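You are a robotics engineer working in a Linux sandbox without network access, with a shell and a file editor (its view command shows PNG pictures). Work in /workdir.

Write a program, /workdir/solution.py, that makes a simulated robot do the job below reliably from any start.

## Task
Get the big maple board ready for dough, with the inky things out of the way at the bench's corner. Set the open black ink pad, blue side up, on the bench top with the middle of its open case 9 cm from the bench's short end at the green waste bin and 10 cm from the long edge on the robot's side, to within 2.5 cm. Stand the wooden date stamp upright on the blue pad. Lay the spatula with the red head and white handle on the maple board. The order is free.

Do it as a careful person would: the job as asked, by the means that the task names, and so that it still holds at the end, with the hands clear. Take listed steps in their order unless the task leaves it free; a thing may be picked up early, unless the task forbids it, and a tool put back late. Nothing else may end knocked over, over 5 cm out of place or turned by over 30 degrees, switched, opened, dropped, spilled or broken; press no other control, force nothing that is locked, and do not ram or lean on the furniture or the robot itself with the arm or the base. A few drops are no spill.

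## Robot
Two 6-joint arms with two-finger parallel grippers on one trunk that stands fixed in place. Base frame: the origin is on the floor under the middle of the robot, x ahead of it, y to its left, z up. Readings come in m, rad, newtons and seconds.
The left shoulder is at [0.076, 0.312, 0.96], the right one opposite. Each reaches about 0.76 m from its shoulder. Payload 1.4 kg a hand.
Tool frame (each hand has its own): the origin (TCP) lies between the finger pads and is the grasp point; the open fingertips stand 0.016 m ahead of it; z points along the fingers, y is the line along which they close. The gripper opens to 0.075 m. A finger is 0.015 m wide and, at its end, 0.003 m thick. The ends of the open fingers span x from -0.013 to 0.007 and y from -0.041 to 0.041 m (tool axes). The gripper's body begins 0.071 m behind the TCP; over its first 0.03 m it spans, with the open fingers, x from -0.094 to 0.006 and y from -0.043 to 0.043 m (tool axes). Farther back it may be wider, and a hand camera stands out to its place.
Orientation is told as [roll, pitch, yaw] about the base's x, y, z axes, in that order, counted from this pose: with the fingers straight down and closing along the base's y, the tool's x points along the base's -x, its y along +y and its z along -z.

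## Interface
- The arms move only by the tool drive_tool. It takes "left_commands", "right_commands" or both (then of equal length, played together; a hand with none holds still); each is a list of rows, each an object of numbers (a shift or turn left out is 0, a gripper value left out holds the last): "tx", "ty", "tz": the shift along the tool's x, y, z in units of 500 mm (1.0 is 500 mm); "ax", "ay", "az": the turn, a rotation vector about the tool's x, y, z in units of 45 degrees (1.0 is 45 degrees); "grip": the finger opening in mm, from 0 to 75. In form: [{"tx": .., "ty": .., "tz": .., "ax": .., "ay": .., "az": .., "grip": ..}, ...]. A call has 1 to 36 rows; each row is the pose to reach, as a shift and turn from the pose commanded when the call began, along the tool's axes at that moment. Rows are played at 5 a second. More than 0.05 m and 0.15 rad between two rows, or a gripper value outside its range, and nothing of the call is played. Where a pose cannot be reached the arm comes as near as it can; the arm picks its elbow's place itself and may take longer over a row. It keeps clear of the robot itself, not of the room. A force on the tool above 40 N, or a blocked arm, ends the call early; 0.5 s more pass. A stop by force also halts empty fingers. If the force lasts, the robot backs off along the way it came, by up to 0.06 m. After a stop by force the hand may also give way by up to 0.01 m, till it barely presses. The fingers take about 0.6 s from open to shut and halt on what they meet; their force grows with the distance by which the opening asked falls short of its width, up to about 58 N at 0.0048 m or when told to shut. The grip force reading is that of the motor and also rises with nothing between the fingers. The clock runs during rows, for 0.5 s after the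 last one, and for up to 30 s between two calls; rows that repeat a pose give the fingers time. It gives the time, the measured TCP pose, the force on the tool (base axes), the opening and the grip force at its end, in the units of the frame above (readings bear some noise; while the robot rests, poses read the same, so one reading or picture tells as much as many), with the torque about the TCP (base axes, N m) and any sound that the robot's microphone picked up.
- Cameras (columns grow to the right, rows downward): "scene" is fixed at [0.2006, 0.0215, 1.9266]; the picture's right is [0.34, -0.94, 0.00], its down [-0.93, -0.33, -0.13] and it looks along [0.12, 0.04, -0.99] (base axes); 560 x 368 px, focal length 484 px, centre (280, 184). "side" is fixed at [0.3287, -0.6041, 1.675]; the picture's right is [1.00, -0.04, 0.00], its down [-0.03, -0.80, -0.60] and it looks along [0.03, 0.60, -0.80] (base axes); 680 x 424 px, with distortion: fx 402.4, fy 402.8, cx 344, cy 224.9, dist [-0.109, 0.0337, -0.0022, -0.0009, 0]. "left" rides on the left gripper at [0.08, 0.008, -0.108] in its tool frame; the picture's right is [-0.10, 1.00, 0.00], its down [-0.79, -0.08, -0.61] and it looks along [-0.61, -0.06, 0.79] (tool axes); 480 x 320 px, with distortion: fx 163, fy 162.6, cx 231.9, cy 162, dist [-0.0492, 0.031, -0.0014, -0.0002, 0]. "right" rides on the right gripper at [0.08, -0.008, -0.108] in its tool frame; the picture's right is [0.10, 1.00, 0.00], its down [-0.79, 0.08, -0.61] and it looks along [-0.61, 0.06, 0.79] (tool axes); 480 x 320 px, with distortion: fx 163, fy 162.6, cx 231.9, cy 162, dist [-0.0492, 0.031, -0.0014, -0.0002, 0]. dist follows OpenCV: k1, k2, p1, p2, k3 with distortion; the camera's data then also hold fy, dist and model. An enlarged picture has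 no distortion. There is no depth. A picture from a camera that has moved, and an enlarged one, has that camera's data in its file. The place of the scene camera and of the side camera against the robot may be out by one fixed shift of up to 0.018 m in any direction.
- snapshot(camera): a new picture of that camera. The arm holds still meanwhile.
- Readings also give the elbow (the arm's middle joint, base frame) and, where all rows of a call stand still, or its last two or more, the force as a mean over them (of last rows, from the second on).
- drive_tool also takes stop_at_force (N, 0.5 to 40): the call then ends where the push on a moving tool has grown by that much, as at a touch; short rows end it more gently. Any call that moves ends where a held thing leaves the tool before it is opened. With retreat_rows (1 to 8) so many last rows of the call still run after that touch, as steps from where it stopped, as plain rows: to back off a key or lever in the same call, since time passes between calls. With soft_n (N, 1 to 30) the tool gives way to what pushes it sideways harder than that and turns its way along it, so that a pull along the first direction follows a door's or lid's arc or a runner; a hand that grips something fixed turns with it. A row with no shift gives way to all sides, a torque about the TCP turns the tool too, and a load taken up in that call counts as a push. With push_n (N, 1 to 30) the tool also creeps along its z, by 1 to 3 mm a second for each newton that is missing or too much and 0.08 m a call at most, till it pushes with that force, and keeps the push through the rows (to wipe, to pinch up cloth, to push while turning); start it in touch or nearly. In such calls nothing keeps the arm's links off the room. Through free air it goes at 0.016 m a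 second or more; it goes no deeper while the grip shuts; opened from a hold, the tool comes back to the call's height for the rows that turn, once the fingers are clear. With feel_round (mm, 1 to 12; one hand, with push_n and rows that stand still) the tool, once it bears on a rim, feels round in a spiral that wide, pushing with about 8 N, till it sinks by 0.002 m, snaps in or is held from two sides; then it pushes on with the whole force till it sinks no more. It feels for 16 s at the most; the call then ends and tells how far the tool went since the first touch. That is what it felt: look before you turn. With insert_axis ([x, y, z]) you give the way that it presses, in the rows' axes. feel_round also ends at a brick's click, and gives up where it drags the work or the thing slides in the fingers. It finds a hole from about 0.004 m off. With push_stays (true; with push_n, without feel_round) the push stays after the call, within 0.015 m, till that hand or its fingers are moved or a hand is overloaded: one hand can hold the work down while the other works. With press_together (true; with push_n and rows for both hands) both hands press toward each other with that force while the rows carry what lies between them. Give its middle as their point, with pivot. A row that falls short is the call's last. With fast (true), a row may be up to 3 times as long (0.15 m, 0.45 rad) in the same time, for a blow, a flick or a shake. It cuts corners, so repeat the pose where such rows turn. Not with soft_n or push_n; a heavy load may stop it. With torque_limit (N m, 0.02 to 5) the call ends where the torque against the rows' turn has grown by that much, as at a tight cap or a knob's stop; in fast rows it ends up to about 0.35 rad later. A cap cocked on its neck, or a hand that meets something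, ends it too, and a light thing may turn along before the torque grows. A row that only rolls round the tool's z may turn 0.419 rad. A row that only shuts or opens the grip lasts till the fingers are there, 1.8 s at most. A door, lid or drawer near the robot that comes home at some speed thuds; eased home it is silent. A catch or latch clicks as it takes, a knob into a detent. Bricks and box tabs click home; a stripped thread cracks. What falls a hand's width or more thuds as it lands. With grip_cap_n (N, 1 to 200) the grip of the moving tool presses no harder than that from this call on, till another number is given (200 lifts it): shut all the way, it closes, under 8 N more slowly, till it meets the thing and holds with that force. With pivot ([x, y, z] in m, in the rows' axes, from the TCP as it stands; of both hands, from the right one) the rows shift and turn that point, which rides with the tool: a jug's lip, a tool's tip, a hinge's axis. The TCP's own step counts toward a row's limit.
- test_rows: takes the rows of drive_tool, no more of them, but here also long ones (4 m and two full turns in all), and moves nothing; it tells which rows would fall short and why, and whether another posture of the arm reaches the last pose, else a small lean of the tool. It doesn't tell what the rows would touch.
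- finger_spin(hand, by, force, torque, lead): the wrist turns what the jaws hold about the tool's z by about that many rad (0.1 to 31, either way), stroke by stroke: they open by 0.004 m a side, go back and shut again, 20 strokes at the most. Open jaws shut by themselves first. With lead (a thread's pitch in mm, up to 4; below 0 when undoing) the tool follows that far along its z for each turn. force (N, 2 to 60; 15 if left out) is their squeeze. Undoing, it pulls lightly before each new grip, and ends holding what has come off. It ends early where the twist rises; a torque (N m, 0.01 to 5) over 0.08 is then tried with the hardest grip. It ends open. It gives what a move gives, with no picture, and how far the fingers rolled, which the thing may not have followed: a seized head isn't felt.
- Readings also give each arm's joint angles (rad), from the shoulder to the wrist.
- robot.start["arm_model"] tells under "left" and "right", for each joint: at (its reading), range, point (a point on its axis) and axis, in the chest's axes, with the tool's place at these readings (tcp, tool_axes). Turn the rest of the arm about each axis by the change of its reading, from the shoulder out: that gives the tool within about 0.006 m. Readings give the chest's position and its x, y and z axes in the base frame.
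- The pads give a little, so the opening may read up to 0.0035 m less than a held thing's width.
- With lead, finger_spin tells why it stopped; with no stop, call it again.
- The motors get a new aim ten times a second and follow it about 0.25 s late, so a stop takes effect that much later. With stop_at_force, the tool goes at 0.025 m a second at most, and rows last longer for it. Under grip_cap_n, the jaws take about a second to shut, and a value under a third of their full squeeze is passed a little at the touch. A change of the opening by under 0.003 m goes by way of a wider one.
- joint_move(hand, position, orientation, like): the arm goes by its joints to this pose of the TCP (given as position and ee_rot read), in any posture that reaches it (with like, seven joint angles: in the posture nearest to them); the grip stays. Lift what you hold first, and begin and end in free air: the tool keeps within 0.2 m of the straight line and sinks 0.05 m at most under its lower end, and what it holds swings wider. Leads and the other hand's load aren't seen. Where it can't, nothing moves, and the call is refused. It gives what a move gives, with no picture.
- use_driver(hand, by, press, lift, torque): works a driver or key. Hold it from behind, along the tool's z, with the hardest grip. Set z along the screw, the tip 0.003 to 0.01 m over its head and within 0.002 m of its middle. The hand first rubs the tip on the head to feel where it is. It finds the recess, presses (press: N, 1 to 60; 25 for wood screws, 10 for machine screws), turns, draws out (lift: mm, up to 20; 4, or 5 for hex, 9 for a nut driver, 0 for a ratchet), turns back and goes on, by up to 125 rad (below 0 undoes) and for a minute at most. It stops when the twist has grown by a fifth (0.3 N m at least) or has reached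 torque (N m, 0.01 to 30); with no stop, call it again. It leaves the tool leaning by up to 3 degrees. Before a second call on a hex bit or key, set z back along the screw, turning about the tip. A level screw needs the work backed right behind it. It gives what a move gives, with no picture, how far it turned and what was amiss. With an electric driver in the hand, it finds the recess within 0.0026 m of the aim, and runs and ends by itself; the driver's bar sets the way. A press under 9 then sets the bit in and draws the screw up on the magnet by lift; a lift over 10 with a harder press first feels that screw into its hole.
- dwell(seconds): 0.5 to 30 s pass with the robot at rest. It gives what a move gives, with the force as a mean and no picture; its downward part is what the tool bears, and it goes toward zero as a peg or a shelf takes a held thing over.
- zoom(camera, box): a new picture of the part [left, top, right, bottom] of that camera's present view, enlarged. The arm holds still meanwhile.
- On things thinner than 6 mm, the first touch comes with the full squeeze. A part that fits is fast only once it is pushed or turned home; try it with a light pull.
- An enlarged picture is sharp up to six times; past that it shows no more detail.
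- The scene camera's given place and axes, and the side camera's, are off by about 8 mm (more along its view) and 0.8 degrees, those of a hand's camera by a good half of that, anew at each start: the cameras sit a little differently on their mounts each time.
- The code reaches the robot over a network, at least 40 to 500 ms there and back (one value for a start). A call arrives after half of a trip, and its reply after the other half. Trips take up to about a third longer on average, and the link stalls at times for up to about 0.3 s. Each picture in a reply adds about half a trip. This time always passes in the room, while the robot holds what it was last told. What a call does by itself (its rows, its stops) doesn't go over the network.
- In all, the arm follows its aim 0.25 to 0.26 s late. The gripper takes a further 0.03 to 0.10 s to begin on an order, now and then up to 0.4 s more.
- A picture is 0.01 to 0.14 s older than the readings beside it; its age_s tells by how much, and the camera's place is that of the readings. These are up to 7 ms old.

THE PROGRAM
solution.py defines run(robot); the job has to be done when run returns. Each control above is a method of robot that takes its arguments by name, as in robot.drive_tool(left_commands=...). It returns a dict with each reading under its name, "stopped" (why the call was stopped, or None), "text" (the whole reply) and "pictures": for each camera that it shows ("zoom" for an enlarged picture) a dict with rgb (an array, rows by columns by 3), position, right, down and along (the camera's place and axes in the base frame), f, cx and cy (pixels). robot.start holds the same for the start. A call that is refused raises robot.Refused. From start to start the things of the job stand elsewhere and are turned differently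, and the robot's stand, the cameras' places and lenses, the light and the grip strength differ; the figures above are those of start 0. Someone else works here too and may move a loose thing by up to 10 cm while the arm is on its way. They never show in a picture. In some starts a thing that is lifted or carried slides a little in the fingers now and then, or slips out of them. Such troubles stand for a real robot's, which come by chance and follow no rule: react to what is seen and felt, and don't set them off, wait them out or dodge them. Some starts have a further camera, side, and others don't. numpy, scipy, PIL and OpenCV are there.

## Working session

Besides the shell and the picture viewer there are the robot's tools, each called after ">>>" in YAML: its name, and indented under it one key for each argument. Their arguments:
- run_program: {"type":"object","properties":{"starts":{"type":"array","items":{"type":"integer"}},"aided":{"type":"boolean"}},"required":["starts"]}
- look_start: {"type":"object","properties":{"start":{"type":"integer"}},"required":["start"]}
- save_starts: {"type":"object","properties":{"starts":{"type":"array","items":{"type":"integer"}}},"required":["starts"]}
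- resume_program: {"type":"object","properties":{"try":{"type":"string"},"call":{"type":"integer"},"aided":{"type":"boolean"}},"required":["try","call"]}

Start 0 reads:
t: 0.0
left_position: [0.2364, 0.4626, 1.0344]
left_ee_rot: [0.009, 0.002, 0.005]
left_contact_force: [-0.1, -0.6, -0.3]
left_torque: [0.0, -0.01, 0.0]
left_finger_gap: 0.0751
left_gripper_force: 0.1
left_joint angles: [-0.632, 0.024, 0.0, 1.585, 1.531, 1.58, -0.625]
left_elbow: [0.0812, 0.3149, 1.224]
right_position: [0.3801, -0.4095, 0.8847]
right_ee_rot: [-0.01, -0.007, 0.012]
right_contact_force: [0.4, -0.3, -0.2]
right_torque: [0.01, 0.02, 0.04]
right_finger_gap: 0.0751
right_gripper_force: 0.0
right_joint angles: [-0.288, 0.454, 0.0, 1.646, 1.031, 1.578, -0.298]
right_elbow: [0.19, -0.3379, 1.1969]
chest position: [-0.0001, 0.0002, 0.96]
chest axes: [[1.0, 0.0, 0.0], [0.0, 1.0, 0.0], [0.0, 0.0, 1.0]]
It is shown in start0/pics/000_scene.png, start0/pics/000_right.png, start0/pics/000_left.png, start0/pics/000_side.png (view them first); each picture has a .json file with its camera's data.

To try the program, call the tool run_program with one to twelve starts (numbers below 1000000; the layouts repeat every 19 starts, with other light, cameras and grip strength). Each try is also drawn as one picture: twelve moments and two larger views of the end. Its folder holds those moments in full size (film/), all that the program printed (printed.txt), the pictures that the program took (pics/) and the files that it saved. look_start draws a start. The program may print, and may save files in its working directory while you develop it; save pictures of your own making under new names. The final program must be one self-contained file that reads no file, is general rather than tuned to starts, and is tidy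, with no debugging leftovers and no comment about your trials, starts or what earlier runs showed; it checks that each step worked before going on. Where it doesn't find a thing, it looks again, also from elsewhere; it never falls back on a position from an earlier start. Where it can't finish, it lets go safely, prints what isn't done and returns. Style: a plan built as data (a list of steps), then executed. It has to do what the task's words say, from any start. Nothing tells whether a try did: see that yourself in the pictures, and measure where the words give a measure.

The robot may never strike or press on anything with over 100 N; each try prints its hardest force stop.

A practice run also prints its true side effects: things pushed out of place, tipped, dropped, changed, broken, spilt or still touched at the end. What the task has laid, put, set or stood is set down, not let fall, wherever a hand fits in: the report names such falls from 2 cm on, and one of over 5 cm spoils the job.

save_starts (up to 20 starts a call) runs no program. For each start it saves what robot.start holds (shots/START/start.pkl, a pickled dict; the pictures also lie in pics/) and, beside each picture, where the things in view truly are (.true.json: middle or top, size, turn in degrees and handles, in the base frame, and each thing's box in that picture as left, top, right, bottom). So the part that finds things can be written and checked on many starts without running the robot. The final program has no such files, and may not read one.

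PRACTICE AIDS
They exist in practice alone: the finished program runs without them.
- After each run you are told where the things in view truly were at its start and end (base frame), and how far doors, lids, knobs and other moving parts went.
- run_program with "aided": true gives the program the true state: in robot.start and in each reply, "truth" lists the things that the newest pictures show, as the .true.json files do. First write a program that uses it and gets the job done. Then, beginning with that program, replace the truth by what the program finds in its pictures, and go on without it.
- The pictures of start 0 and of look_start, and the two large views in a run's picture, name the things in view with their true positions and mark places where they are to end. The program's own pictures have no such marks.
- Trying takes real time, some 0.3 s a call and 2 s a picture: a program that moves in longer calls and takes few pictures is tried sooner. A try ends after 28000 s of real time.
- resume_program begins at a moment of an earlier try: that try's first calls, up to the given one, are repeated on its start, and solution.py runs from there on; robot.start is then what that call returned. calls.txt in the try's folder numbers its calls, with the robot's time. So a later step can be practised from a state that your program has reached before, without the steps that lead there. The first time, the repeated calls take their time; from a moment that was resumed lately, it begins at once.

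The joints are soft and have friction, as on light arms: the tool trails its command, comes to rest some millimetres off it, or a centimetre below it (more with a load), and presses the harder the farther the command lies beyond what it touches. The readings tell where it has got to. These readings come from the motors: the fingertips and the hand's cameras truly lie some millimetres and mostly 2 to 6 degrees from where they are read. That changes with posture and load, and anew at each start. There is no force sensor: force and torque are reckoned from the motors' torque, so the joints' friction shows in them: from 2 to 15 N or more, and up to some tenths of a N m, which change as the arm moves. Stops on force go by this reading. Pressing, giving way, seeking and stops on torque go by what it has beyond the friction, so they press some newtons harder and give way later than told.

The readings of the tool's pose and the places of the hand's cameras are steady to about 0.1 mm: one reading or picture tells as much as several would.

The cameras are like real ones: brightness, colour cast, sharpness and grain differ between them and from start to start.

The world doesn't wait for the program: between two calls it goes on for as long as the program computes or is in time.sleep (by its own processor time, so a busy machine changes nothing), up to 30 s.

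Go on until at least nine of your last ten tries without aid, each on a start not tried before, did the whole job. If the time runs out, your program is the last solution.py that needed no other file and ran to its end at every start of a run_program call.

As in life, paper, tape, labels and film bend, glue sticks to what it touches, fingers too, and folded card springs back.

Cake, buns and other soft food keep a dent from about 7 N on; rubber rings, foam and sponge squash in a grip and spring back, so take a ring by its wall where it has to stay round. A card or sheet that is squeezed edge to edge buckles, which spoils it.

```bash
cd /workdir; ls -laR . | head -50; for f in start0/pics/*.json; do echo $f; cat $f; echo; done; nproc; free -g; python3 -c "import cv2,scipy,numpy;print(cv2.__version__,scipy.__version__,numpy.__version__)"
```

```text
.:
total 16
drwxr-xr-x  4 agent agent 4096 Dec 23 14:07 .
drwxr-xr-x 22 root  root  4096 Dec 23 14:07 ..
drwxr-xr-x  2 agent agent 4096 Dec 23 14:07 pics
drwxr-xr-x  3 agent agent 4096 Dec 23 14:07 start0

./pics:
total 8
drwxr-xr-x 2 agent agent 4096 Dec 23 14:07 .
drwxr-xr-x 4 agent agent 4096 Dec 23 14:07 ..

./start0:
total 12
drwxr-xr-x 3 agent agent 4096 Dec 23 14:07 .
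drwxr-xr-x 4 agent agent 4096 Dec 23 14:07 ..
drwxr-xr-x 2 agent agent 4096 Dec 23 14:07 pics

./start0/pics:
total 1216
drwxr-xr-x 2 agent agent   4096 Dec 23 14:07 .
drwxr-xr-x 3 agent agent   4096 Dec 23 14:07 ..
-rw-r--r-- 1 agent agent    278 Jan  1  1970 000_left.json
-rw-r--r-- 1 agent agent 243257 Jan  1  1970 000_left.png
-rw-r--r-- 1 agent agent    279 Jan  1  1970 000_right.json
-rw-r--r-- 1 agent agent 213155 Jan  1  1970 000_right.png
-rw-r--r-- 1 agent agent    198 Jan  1  1970 000_scene.json
-rw-r--r-- 1 agent agent 346047 Jan  1  1970 000_scene.png
-rw-r--r-- 1 agent agent    275 Jan  1  1970 000_side.json
-rw-r--r-- 1 agent agent 409255 Jan  1  1970 000_side.png
start0/pics/000_left.json
{"position": [0.1564, 0.4694, 1.1419], "right": [0.0911, 0.9958, 0.0092], "down": [0.7883, -0.0778, 0.6104], "along": [0.6085, -0.0483, -0.7921], "f": 163.0, "cx": 231.9, "cy": 162.0, "fy": 162.6, "dist": [-0.0492, 0.031, -0.0014, -0.0002, 0], "model": "radial", "age_s": 0.044}
start0/pics/000_right.json
{"position": [0.3001, -0.4176, 0.9918], "right": [-0.1096, 0.9939, -0.0101], "down": [0.7802, 0.0924, 0.6186], "along": [0.6158, 0.0598, -0.7856], "f": 163.0, "cx": 231.9, "cy": 162.0, "fy": 162.6, "dist": [-0.0492, 0.031, -0.0014, -0.0002, 0], "model": "radial", "age_s": 0.034}
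start0/pics/000_scene.json
{"position": [0.2006, 0.0215, 1.9266], "right": [0.3375, -0.9413, 0.0], "down": [-0.9332, -0.3346, -0.1313], "along": [0.1236, 0.0443, -0.9913], "f": 484.4, "cx": 280.0, "cy": 184.0, "age_s": 0.105}
start0/pics/000_side.json
{"position": [0.3287, -0.6041, 1.675], "right": [0.9991, -0.043, 0.0], "down": [-0.0344, -0.7978, -0.602], "along": [0.0259, 0.6014, -0.7985], "f": 402.4, "cx": 344.0, "cy": 224.9, "fy": 402.8, "dist": [-0.109, 0.0337, -0.0022, -0.0009, 0], "model": "radial", "age_s": 0.097}
2
               total        used        free      shared  buff/cache   available
Mem:               3           0           3           0           0           3
Swap:              0           0           0
4.12.0 1.16.1 2.3.5
```

View /workdir/start0/pics/000_scene.png

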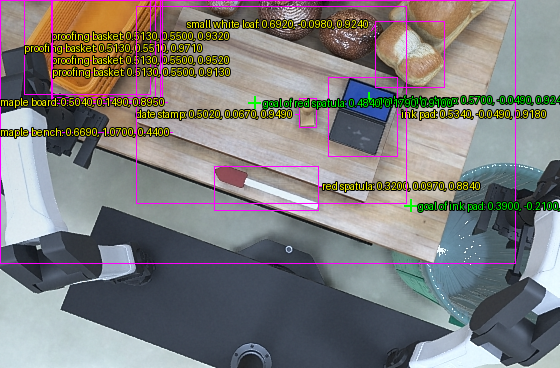

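View /workdir/start0/pics/000_right.png

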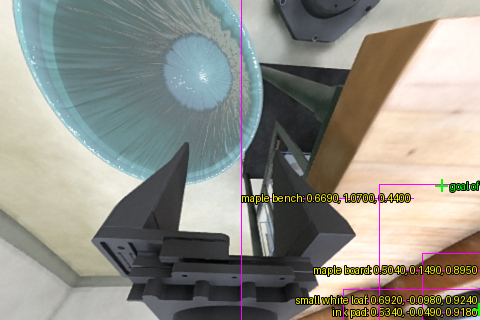

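View /workdir/start0/pics/000_left.png

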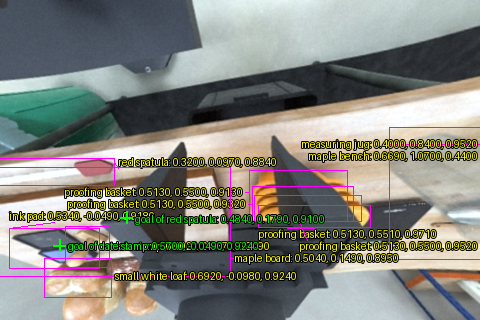

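View /workdir/start0/pics/000_side.png

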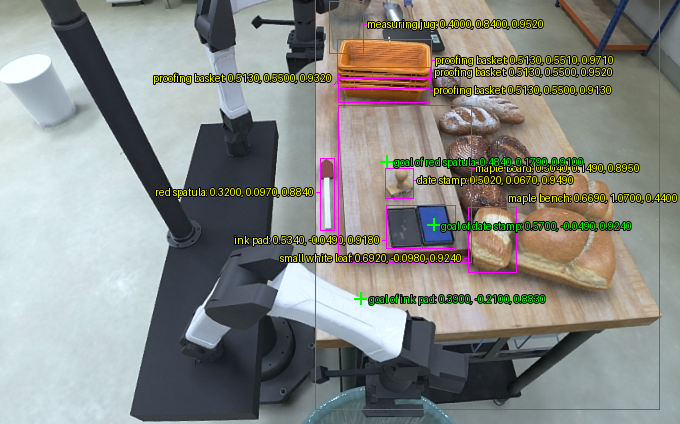

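>>> save_starts:
  starts: [0,1,2,3,4,5,6,7,8,9,10,11,12,13,14,15,16,17,18,19]

```text
shots/0: start.pkl, pics/000_scene.true.json, pics/000_right.true.json, pics/000_left.true.json, pics/000_side.true.json
shots/1: start.pkl, pics/000_scene.true.json, pics/000_right.true.json, pics/000_left.true.json, pics/000_side.true.json
shots/2: start.pkl, pics/000_scene.true.json, pics/000_right.true.json, pics/000_left.true.json, pics/000_side.true.json
shots/3: start.pkl, pics/000_scene.true.json, pics/000_right.true.json, pics/000_left.true.json, pics/000_side.true.json
shots/4: start.pkl, pics/000_scene.true.json, pics/000_right.true.json, pics/000_left.true.json, pics/000_side.true.json
shots/5: start.pkl, pics/000_scene.true.json, pics/000_right.true.json, pics/000_left.true.json, pics/000_side.true.json
shots/6: start.pkl, pics/000_scene.true.json, pics/000_right.true.json, pics/000_left.true.json, pics/000_side.true.json
shots/7: start.pkl, pics/000_scene.true.json, pics/000_right.true.json, pics/000_left.true.json, pics/000_side.true.json
shots/8: start.pkl, pics/000_scene.true.json, pics/000_right.true.json, pics/000_left.true.json, pics/000_side.true.json
shots/9: start.pkl, pics/000_scene.true.json, pics/000_right.true.json, pics/000_left.true.json, pics/000_side.true.json
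shots/10: start.pkl, pics/000_scene.true.json, pics/000_right.true.json, pics/000_left.true.json, pics/000_side.true.json
shots/11: start.pkl, pics/000_scene.true.json, pics/000_right.true.json, pics/000_left.true.json, pics/000_side.true.json
shots/12: start.pkl, pics/000_scene.true.json, pics/000_right.true.json, pics/000_left.true.json, pics/000_side.true.json
shots/13: start.pkl, pics/000_scene.true.json, pics/000_right.true.json, pics/000_left.true.json, pics/000_side.true.json
shots/14: start.pkl, pics/000_scene.true.json, pics/000_right.true.json, pics/000_left.true.json, pics/000_side.true.json
shots/15: start.pkl, pics/000_scene.true.json, pics/000_right.true.json, pics/000_left.true.json, pics/000_side.true.json
shots/16: start.pkl, pics/000_scene.true.json, pics/000_right.true.json, pics/000_left.true.json, pics/000_side.true.json
shots/17: start.pkl, pics/000_scene.true.json, pics/000_right.true.json, pics/000_left.true.json, pics/000_side.true.json
shots/18: start.pkl, pics/000_scene.true.json, pics/000_right.true.json, pics/000_left.true.json, pics/000_side.true.json
shots/19: start.pkl, pics/000_scene.true.json, pics/000_right.true.json, pics/000_left.true.json, pics/000_side.true.json
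```

```bash
cd /workdir; ls shots/0 shots/0/pics; cat shots/0/pics/000_scene.true.json; echo; cat shots/0/pics/000_side.true.json; python3 -c "
import pickle
d=pickle.load(open('shots/0/start.pkl','rb'))
for k,v in d.items():
    if k=='pictures':
        for c,p in v.items(): print(c,{a:(b if a!='rgb' else b.shape) for a,b in p.items()})
    else: print(k,repr(v))
"
```

```text
shots/0:
pics
start.pkl

shots/0/pics:
000_left.json
000_left.png
000_left.true.json
000_right.json
000_right.png
000_right.true.json
000_scene.json
000_scene.png
000_scene.true.json
000_side.json
000_side.png
000_side.true.json
{"time_s": 0.0, "things": [{"name": "ink pad", "centre": [0.534, -0.049, 0.918], "size": [0.11, 0.144, 0.016], "yaw": 90.0, "tilt": 0, "foot_top_z": [0.91, 0.926], "box": [328, 77, 397, 156]}, {"name": "maple bench", "centre": [0.669, 1.07, 0.44], "size": [2.74, 0.762, 0.88], "yaw": 90.0, "tilt": 0, "foot_top_z": [0.0, 0.88], "box": [0, 0, 515, 263]}, {"name": "date stamp", "centre": [0.502, 0.067, 0.949], "size": [0.062, 0.032, 0.078], "yaw": 21.0, "tilt": 0, "foot_top_z": [0.91, 0.988], "handles": [[0.502, 0.067, 0.971]], "box": [299, 98, 316, 127]}, {"name": "ink pad", "top": [0.57, -0.049, 0.924], "size": [0.096, 0.058], "yaw": 90.0}, {"name": "red spatula", "centre": [0.32, 0.097, 0.884], "size": [0.241, 0.036, 0.008], "yaw": -90.0, "tilt": 0, "foot_top_z": [0.88, 0.888], "box": [214, 166, 318, 210]}, {"name": "maple board", "top": [0.484, 0.179, 0.91], "size": [0.44, 0.23], "yaw": 90.0}, {"name": "proofing basket", "centre": [0.513, 0.551, 0.971], "size": [0.17, 0.284, 0.066], "yaw": 80.0, "tilt": 0, "foot_top_z": [0.938, 1.004], "box": [24, 0, 150, 94]}, {"name": "proofing basket", "centre": [0.513, 0.55, 0.952], "size": [0.17, 0.284, 0.066], "yaw": 80.0, "tilt":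 0, "foot_top_z": [0.919, 0.985], "box": [51, 0, 155, 97]}, {"name": "proofing basket", "centre": [0.513, 0.55, 0.932], "size": [0.17, 0.284, 0.066], "yaw": 80.0, "tilt": 0, "foot_top_z": [0.899, 0.965], "box": [51, 0, 160, 100]}, {"name": "proofing basket", "centre": [0.513, 0.55, 0.913], "size": [0.17, 0.284, 0.066], "yaw": 80.0, "tilt": 0, "foot_top_z": [0.88, 0.946], "box": [52, 0, 162, 103]}, {"name": "measuring jug", "centre": [0.4, 0.84, 0.952], "size": [0.173, 0.12, 0.145], "yaw": 110.0, "tilt": 0, "foot_top_z": [0.88, 1.025], "handles": [[0.373, 0.916, 0.96]]}, {"name": "maple board", "centre": [0.504, 0.149, 0.895], "size": [0.53, 0.288, 0.03], "yaw": 90.0, "tilt": 0, "foot_top_z": [0.88, 0.91], "box": [136, 6, 406, 203]}, {"name": "small white loaf", "centre": [0.692, -0.098, 0.924], "corners": [[0.637, -0.141, 0.926], [0.706, -0.175, 0.93], [0.755, -0.059, 0.925], [0.679, -0.03, 0.939]], "top_z": 0.974, "box": [375, 21, 444, 87]}]}
{"time_s": 0.0, "things": [{"name": "ink pad", "centre": [0.534, -0.049, 0.918], "size": [0.11, 0.144, 0.016], "yaw": 90.0, "tilt": 0, "foot_top_z": [0.91, 0.926], "box": [386, 205, 455, 248]}, {"name": "maple bench", "centre": [0.669, 1.07, 0.44], "size": [2.74, 0.762, 0.88], "yaw": 90.0, "tilt": 0, "foot_top_z": [0.0, 0.88], "box": [315, -11, 659, 409]}, {"name": "date stamp", "centre": [0.502, 0.067, 0.949], "size": [0.062, 0.032, 0.078], "yaw": 21.0, "tilt": 0, "foot_top_z": [0.91, 0.988], "handles": [[0.502, 0.067, 0.971]], "box": [385, 168, 413, 198]}, {"name": "ink pad", "top": [0.57, -0.049, 0.924], "size": [0.096, 0.058], "yaw": 90.0}, {"name": "red spatula", "centre": [0.32, 0.097, 0.884], "size": [0.241, 0.036, 0.008], "yaw": -90.0, "tilt": 0, "foot_top_z": [0.88, 0.888], "box": [320, 158, 334, 230]}, {"name": "maple board",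 "top": [0.484, 0.179, 0.91], "size": [0.44, 0.23], "yaw": 90.0}, {"name": "proofing basket", "centre": [0.513, 0.551, 0.971], "size": [0.17, 0.284, 0.066], "yaw": 80.0, "tilt": 0, "foot_top_z": [0.938, 1.004], "box": [337, 39, 431, 77]}, {"name": "proofing basket", "centre": [0.513, 0.55, 0.952], "size": [0.17, 0.284, 0.066], "yaw": 80.0, "tilt": 0, "foot_top_z": [0.919, 0.985], "box": [337, 67, 430, 83]}, {"name": "proofing basket", "centre": [0.513, 0.55, 0.932], "size": [0.17, 0.284, 0.066], "yaw": 80.0, "tilt": 0, "foot_top_z": [0.899, 0.965], "box": [338, 73, 429, 88]}, {"name": "proofing basket", "centre": [0.513, 0.55, 0.913], "size": [0.17, 0.284, 0.066], "yaw": 80.0, "tilt": 0, "foot_top_z": [0.88, 0.946], "box": [338, 78, 429, 102]}, {"name": "measuring jug", "centre": [0.4, 0.84, 0.952], "size": [0.173, 0.12, 0.145], "yaw": 110.0, "tilt": 0, "foot_top_z": [0.88, 1.025], "handles": [[0.373, 0.916, 0.96]], "box": [329, 1, 363, 53]}, {"name": "maple board", "centre": [0.504, 0.149, 0.895], "size": [0.53, 0.288, 0.03], "yaw": 90.0, "tilt": 0, "foot_top_z": [0.88, 0.91], "box": [338, 105, 471, 262]}, {"name": "small white loaf", "centre": [0.692, -0.098, 0.924], "corners": [[0.637, -0.141, 0.926], [0.706, -0.175, 0.93], [0.755, -0.059, 0.925], [0.679, -0.03, 0.939]], "top_z": 0.974, "box": [468, 207, 516, 272]}]}stopped None
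text 't: 0.0\nleft_position: [0.2364, 0.4626, 1.0344]\nleft_ee_rot: [0.009, 0.002, 0.005]\nleft_contact_force: [-0.1, -0.6, -0.3]\nleft_torque: [0.0, -0.01, 0.0]\nleft_finger_gap: 0.0751\nleft_gripper_force: 0.1\nleft_joint angles: [-0.632, 0.024, 0.0, 1.585, 1.531, 1.58, -0.625]\nleft_elbow: [0.0812, 0.3149, 1.224]\nright_position: [0.3801, -0.4095, 0.8847]\nright_ee_rot: [-0.01, -0.007, 0.012]\nright_contact_force: [0.4, -0.3, -0.2]\nright_torque: [0.01, 0.02, 0.04]\nright_finger_gap: 0.0751\nright_gripper_force: 0.0\nright_joint angles: [-0.288, 0.454, 0.0, 1.646, 1.031, 1.578, -0.298]\nright_elbow: [0.19, -0.3379, 1.1969]\nchest position: [-0.0001, 0.0002, 0.96]\nchest axes: [[1.0, 0.0, 0.0], [0.0, 1.0, 0.0], [0.0, 0.0, 1.0]]'
t 0.0
left_position [0.2364, 0.4626, 1.0344]
left_ee_rot [0.009, 0.002, 0.005]
left_contact_force [-0.1, -0.6, -0.3]
left_torque [0.0, -0.01, 0.0]
left_finger_gap 0.0751
left_gripper_force 0.1
left_joint angles [-0.632, 0.024, 0.0, 1.585, 1.531, 1.58, -0.625]
left_elbow [0.0812, 0.3149, 1.224]
right_position [0.3801, -0.4095, 0.8847]
right_ee_rot [-0.01, -0.007, 0.012]
right_contact_force [0.4, -0.3, -0.2]
right_torque [0.01, 0.02, 0.04]
right_finger_gap 0.0751
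right_gripper_force 0.0
right_joint angles [-0.288, 0.454, 0.0, 1.646, 1.031, 1.578, -0.298]
right_elbow [0.19, -0.3379, 1.1969]
chest position [-0.0001, 0.0002, 0.96]
chest axes [[1.0, 0.0, 0.0], [0.0, 1.0, 0.0], [0.0, 0.0, 1.0]]
scene {'position': array([0.2006, 0.0215, 1.9266]), 'right': array([ 0.3375, -0.9413,  0.    ]), 'down': array([-0.9332, -0.3346, -0.1313]), 'along': array([ 0.1236,  0.0443, -0.9913]), 'f': 484.4, 'cx': 280.0, 'cy': 184.0, 'age_s': 0.105, 'rgb': (368, 560, 3)}
right {'position': array([ 0.3001, -0.4176,  0.9918]), 'right': array([-0.1096,  0.9939, -0.0101]), 'down': array([0.7802, 0.0924, 0.6186]), 'along': array([ 0.6158,  0.0598, -0.7856]), 'f': 163.0, 'cx': 231.9, 'cy': 162.0, 'fy': 162.6, 'dist': array([-0.0492,  0.031 , -0.0014, -0.0002,  0.    ]), 'model': 'radial', 'age_s': 0.034, 'rgb': (320, 480, 3)}
left {'position': array([0.1564, 0.4694, 1.1419]), 'right': array([0.0911, 0.9958, 0.0092]), 'down': array([ 0.7883, -0.0778,  0.6104]), 'along': array([ 0.6085, -0.0483, -0.7921]), 'f': 163.0, 'cx': 231.9, 'cy': 162.0, 'fy': 162.6, 'dist': array([-0.0492,  0.031 , -0.0014, -0.0002,  0.    ]), 'model': 'radial', 'age_s': 0.044, 'rgb': (320, 480, 3)}
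side {'position': array([ 0.3287, -0.6041,  1.675 ]), 'right': array([ 0.9991, -0.043 ,  0.    ]), 'down': array([-0.0344, -0.7978, -0.602 ]), 'along': array([ 0.0259,  0.6014, -0.7985]), 'f': 402.4, 'cx': 344.0, 'cy': 224.9, 'fy': 402.8, 'dist': array([-0.109 ,  0.0337, -0.0022, -0.0009,  0.    ]), 'model': 'radial', 'age_s': 0.097, 'rgb': (424, 680, 3)}
arm_model {'left': {'at': [-0.63129, 0.02374, 0.0, 1.58441, 1.5303, 1.57935, -0.62553], 'range': [[-2.58309, 3.01942], [-1.53589, 2.05949], [0.0, 0.0], [0.03491, 3.05433], [-1.53589, 1.53589], [0.03491, 3.10669], [-2.05949, 2.05949]], 'point': [[0.06, 0.3, -0.0409], [0.0762, 0.3118, 0.0], [0.0762, 0.3118, 0.0], [0.0812, 0.3155, 0.2639], [0.2807, 0.4613, 0.3147], [0.3127, 0.4848, 0.2408], [0.2808, 0.4618, 0.2054]], 'axis': [[0.0, 0.0, -1.0], [-0.5902, 0.8073, 0.0], [0.0, 0.0, 0.0], [-0.5902, 0.8073, 0.0], [-0.5902, 0.8073, 0.0], [0.8073, 0.5902, 0.0031], [0.0025, -0.0087, 1.0]], 'slides': [False, False, False, False, False, False, False], 'tcp': [0.2364, 0.4626, 0.0745], 'tool_axes': [[-1.0, -0.0057, 0.0025], [-0.0057, 0.9999, 0.0087], [-0.0025, 0.0087, -1.0]]}, 'right': {'at': [-0.28763, 0.45396, 0.0, 1.64585, 1.03149, 1.57813, -0.29932], 'range': [[-2.58309, 3.01942], [-1.53589, 2.05949], [0.0, 0.0], [0.03491, 3.05433], [-1.53589, 1.53589], [0.03491, 3.10669], [-2.05949, 2.05949]], 'point': [[0.06, -0.3, -0.0409], [0.0792, -0.3056, 0.0], [0.0792, -0.3056, 0.0], [0.1902, -0.3385, 0.2373], [0.4221, -0.4071, 0.1654], [0.4607, -0.4185, 0.0918], [0.4231, -0.4077, 0.0561]], 'axis': [[0.0, 0.0, 1.0], [0.2837, 0.9589, 0.0], [0.0, 0.0, 0.0], [0.2837, 0.9589, 0.0], [0.2837, 0.9589, 0.0], [-0.9589, 0.2836, -0.0104], [0.0079, -0.0099, -0.9999]], 'slides': [False, False, False, False, False, False, False], 'tcp': [0.3801, -0.4095,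 -0.0752], 'tool_axes': [[-0.9999, -0.0117, -0.0078], [-0.0116, 0.9999, -0.01], [0.0079, -0.0099, -0.9999]]}}
```

```bash
cd /workdir; mkdir -p w; python3 -c "
from PIL import Image
for part in range(4):
  W=Image.new('RGB',(560*3,368*2))
  for i in range(6):
    s=part*6+i
    if s>19: break
    W.paste(Image.open(f'shots/{s}/pics/000_scene.png'),((i%3)*560,(i//3)*368))
  W.save(f'w/m{part}.png')
"
```

```text
(no output)
```

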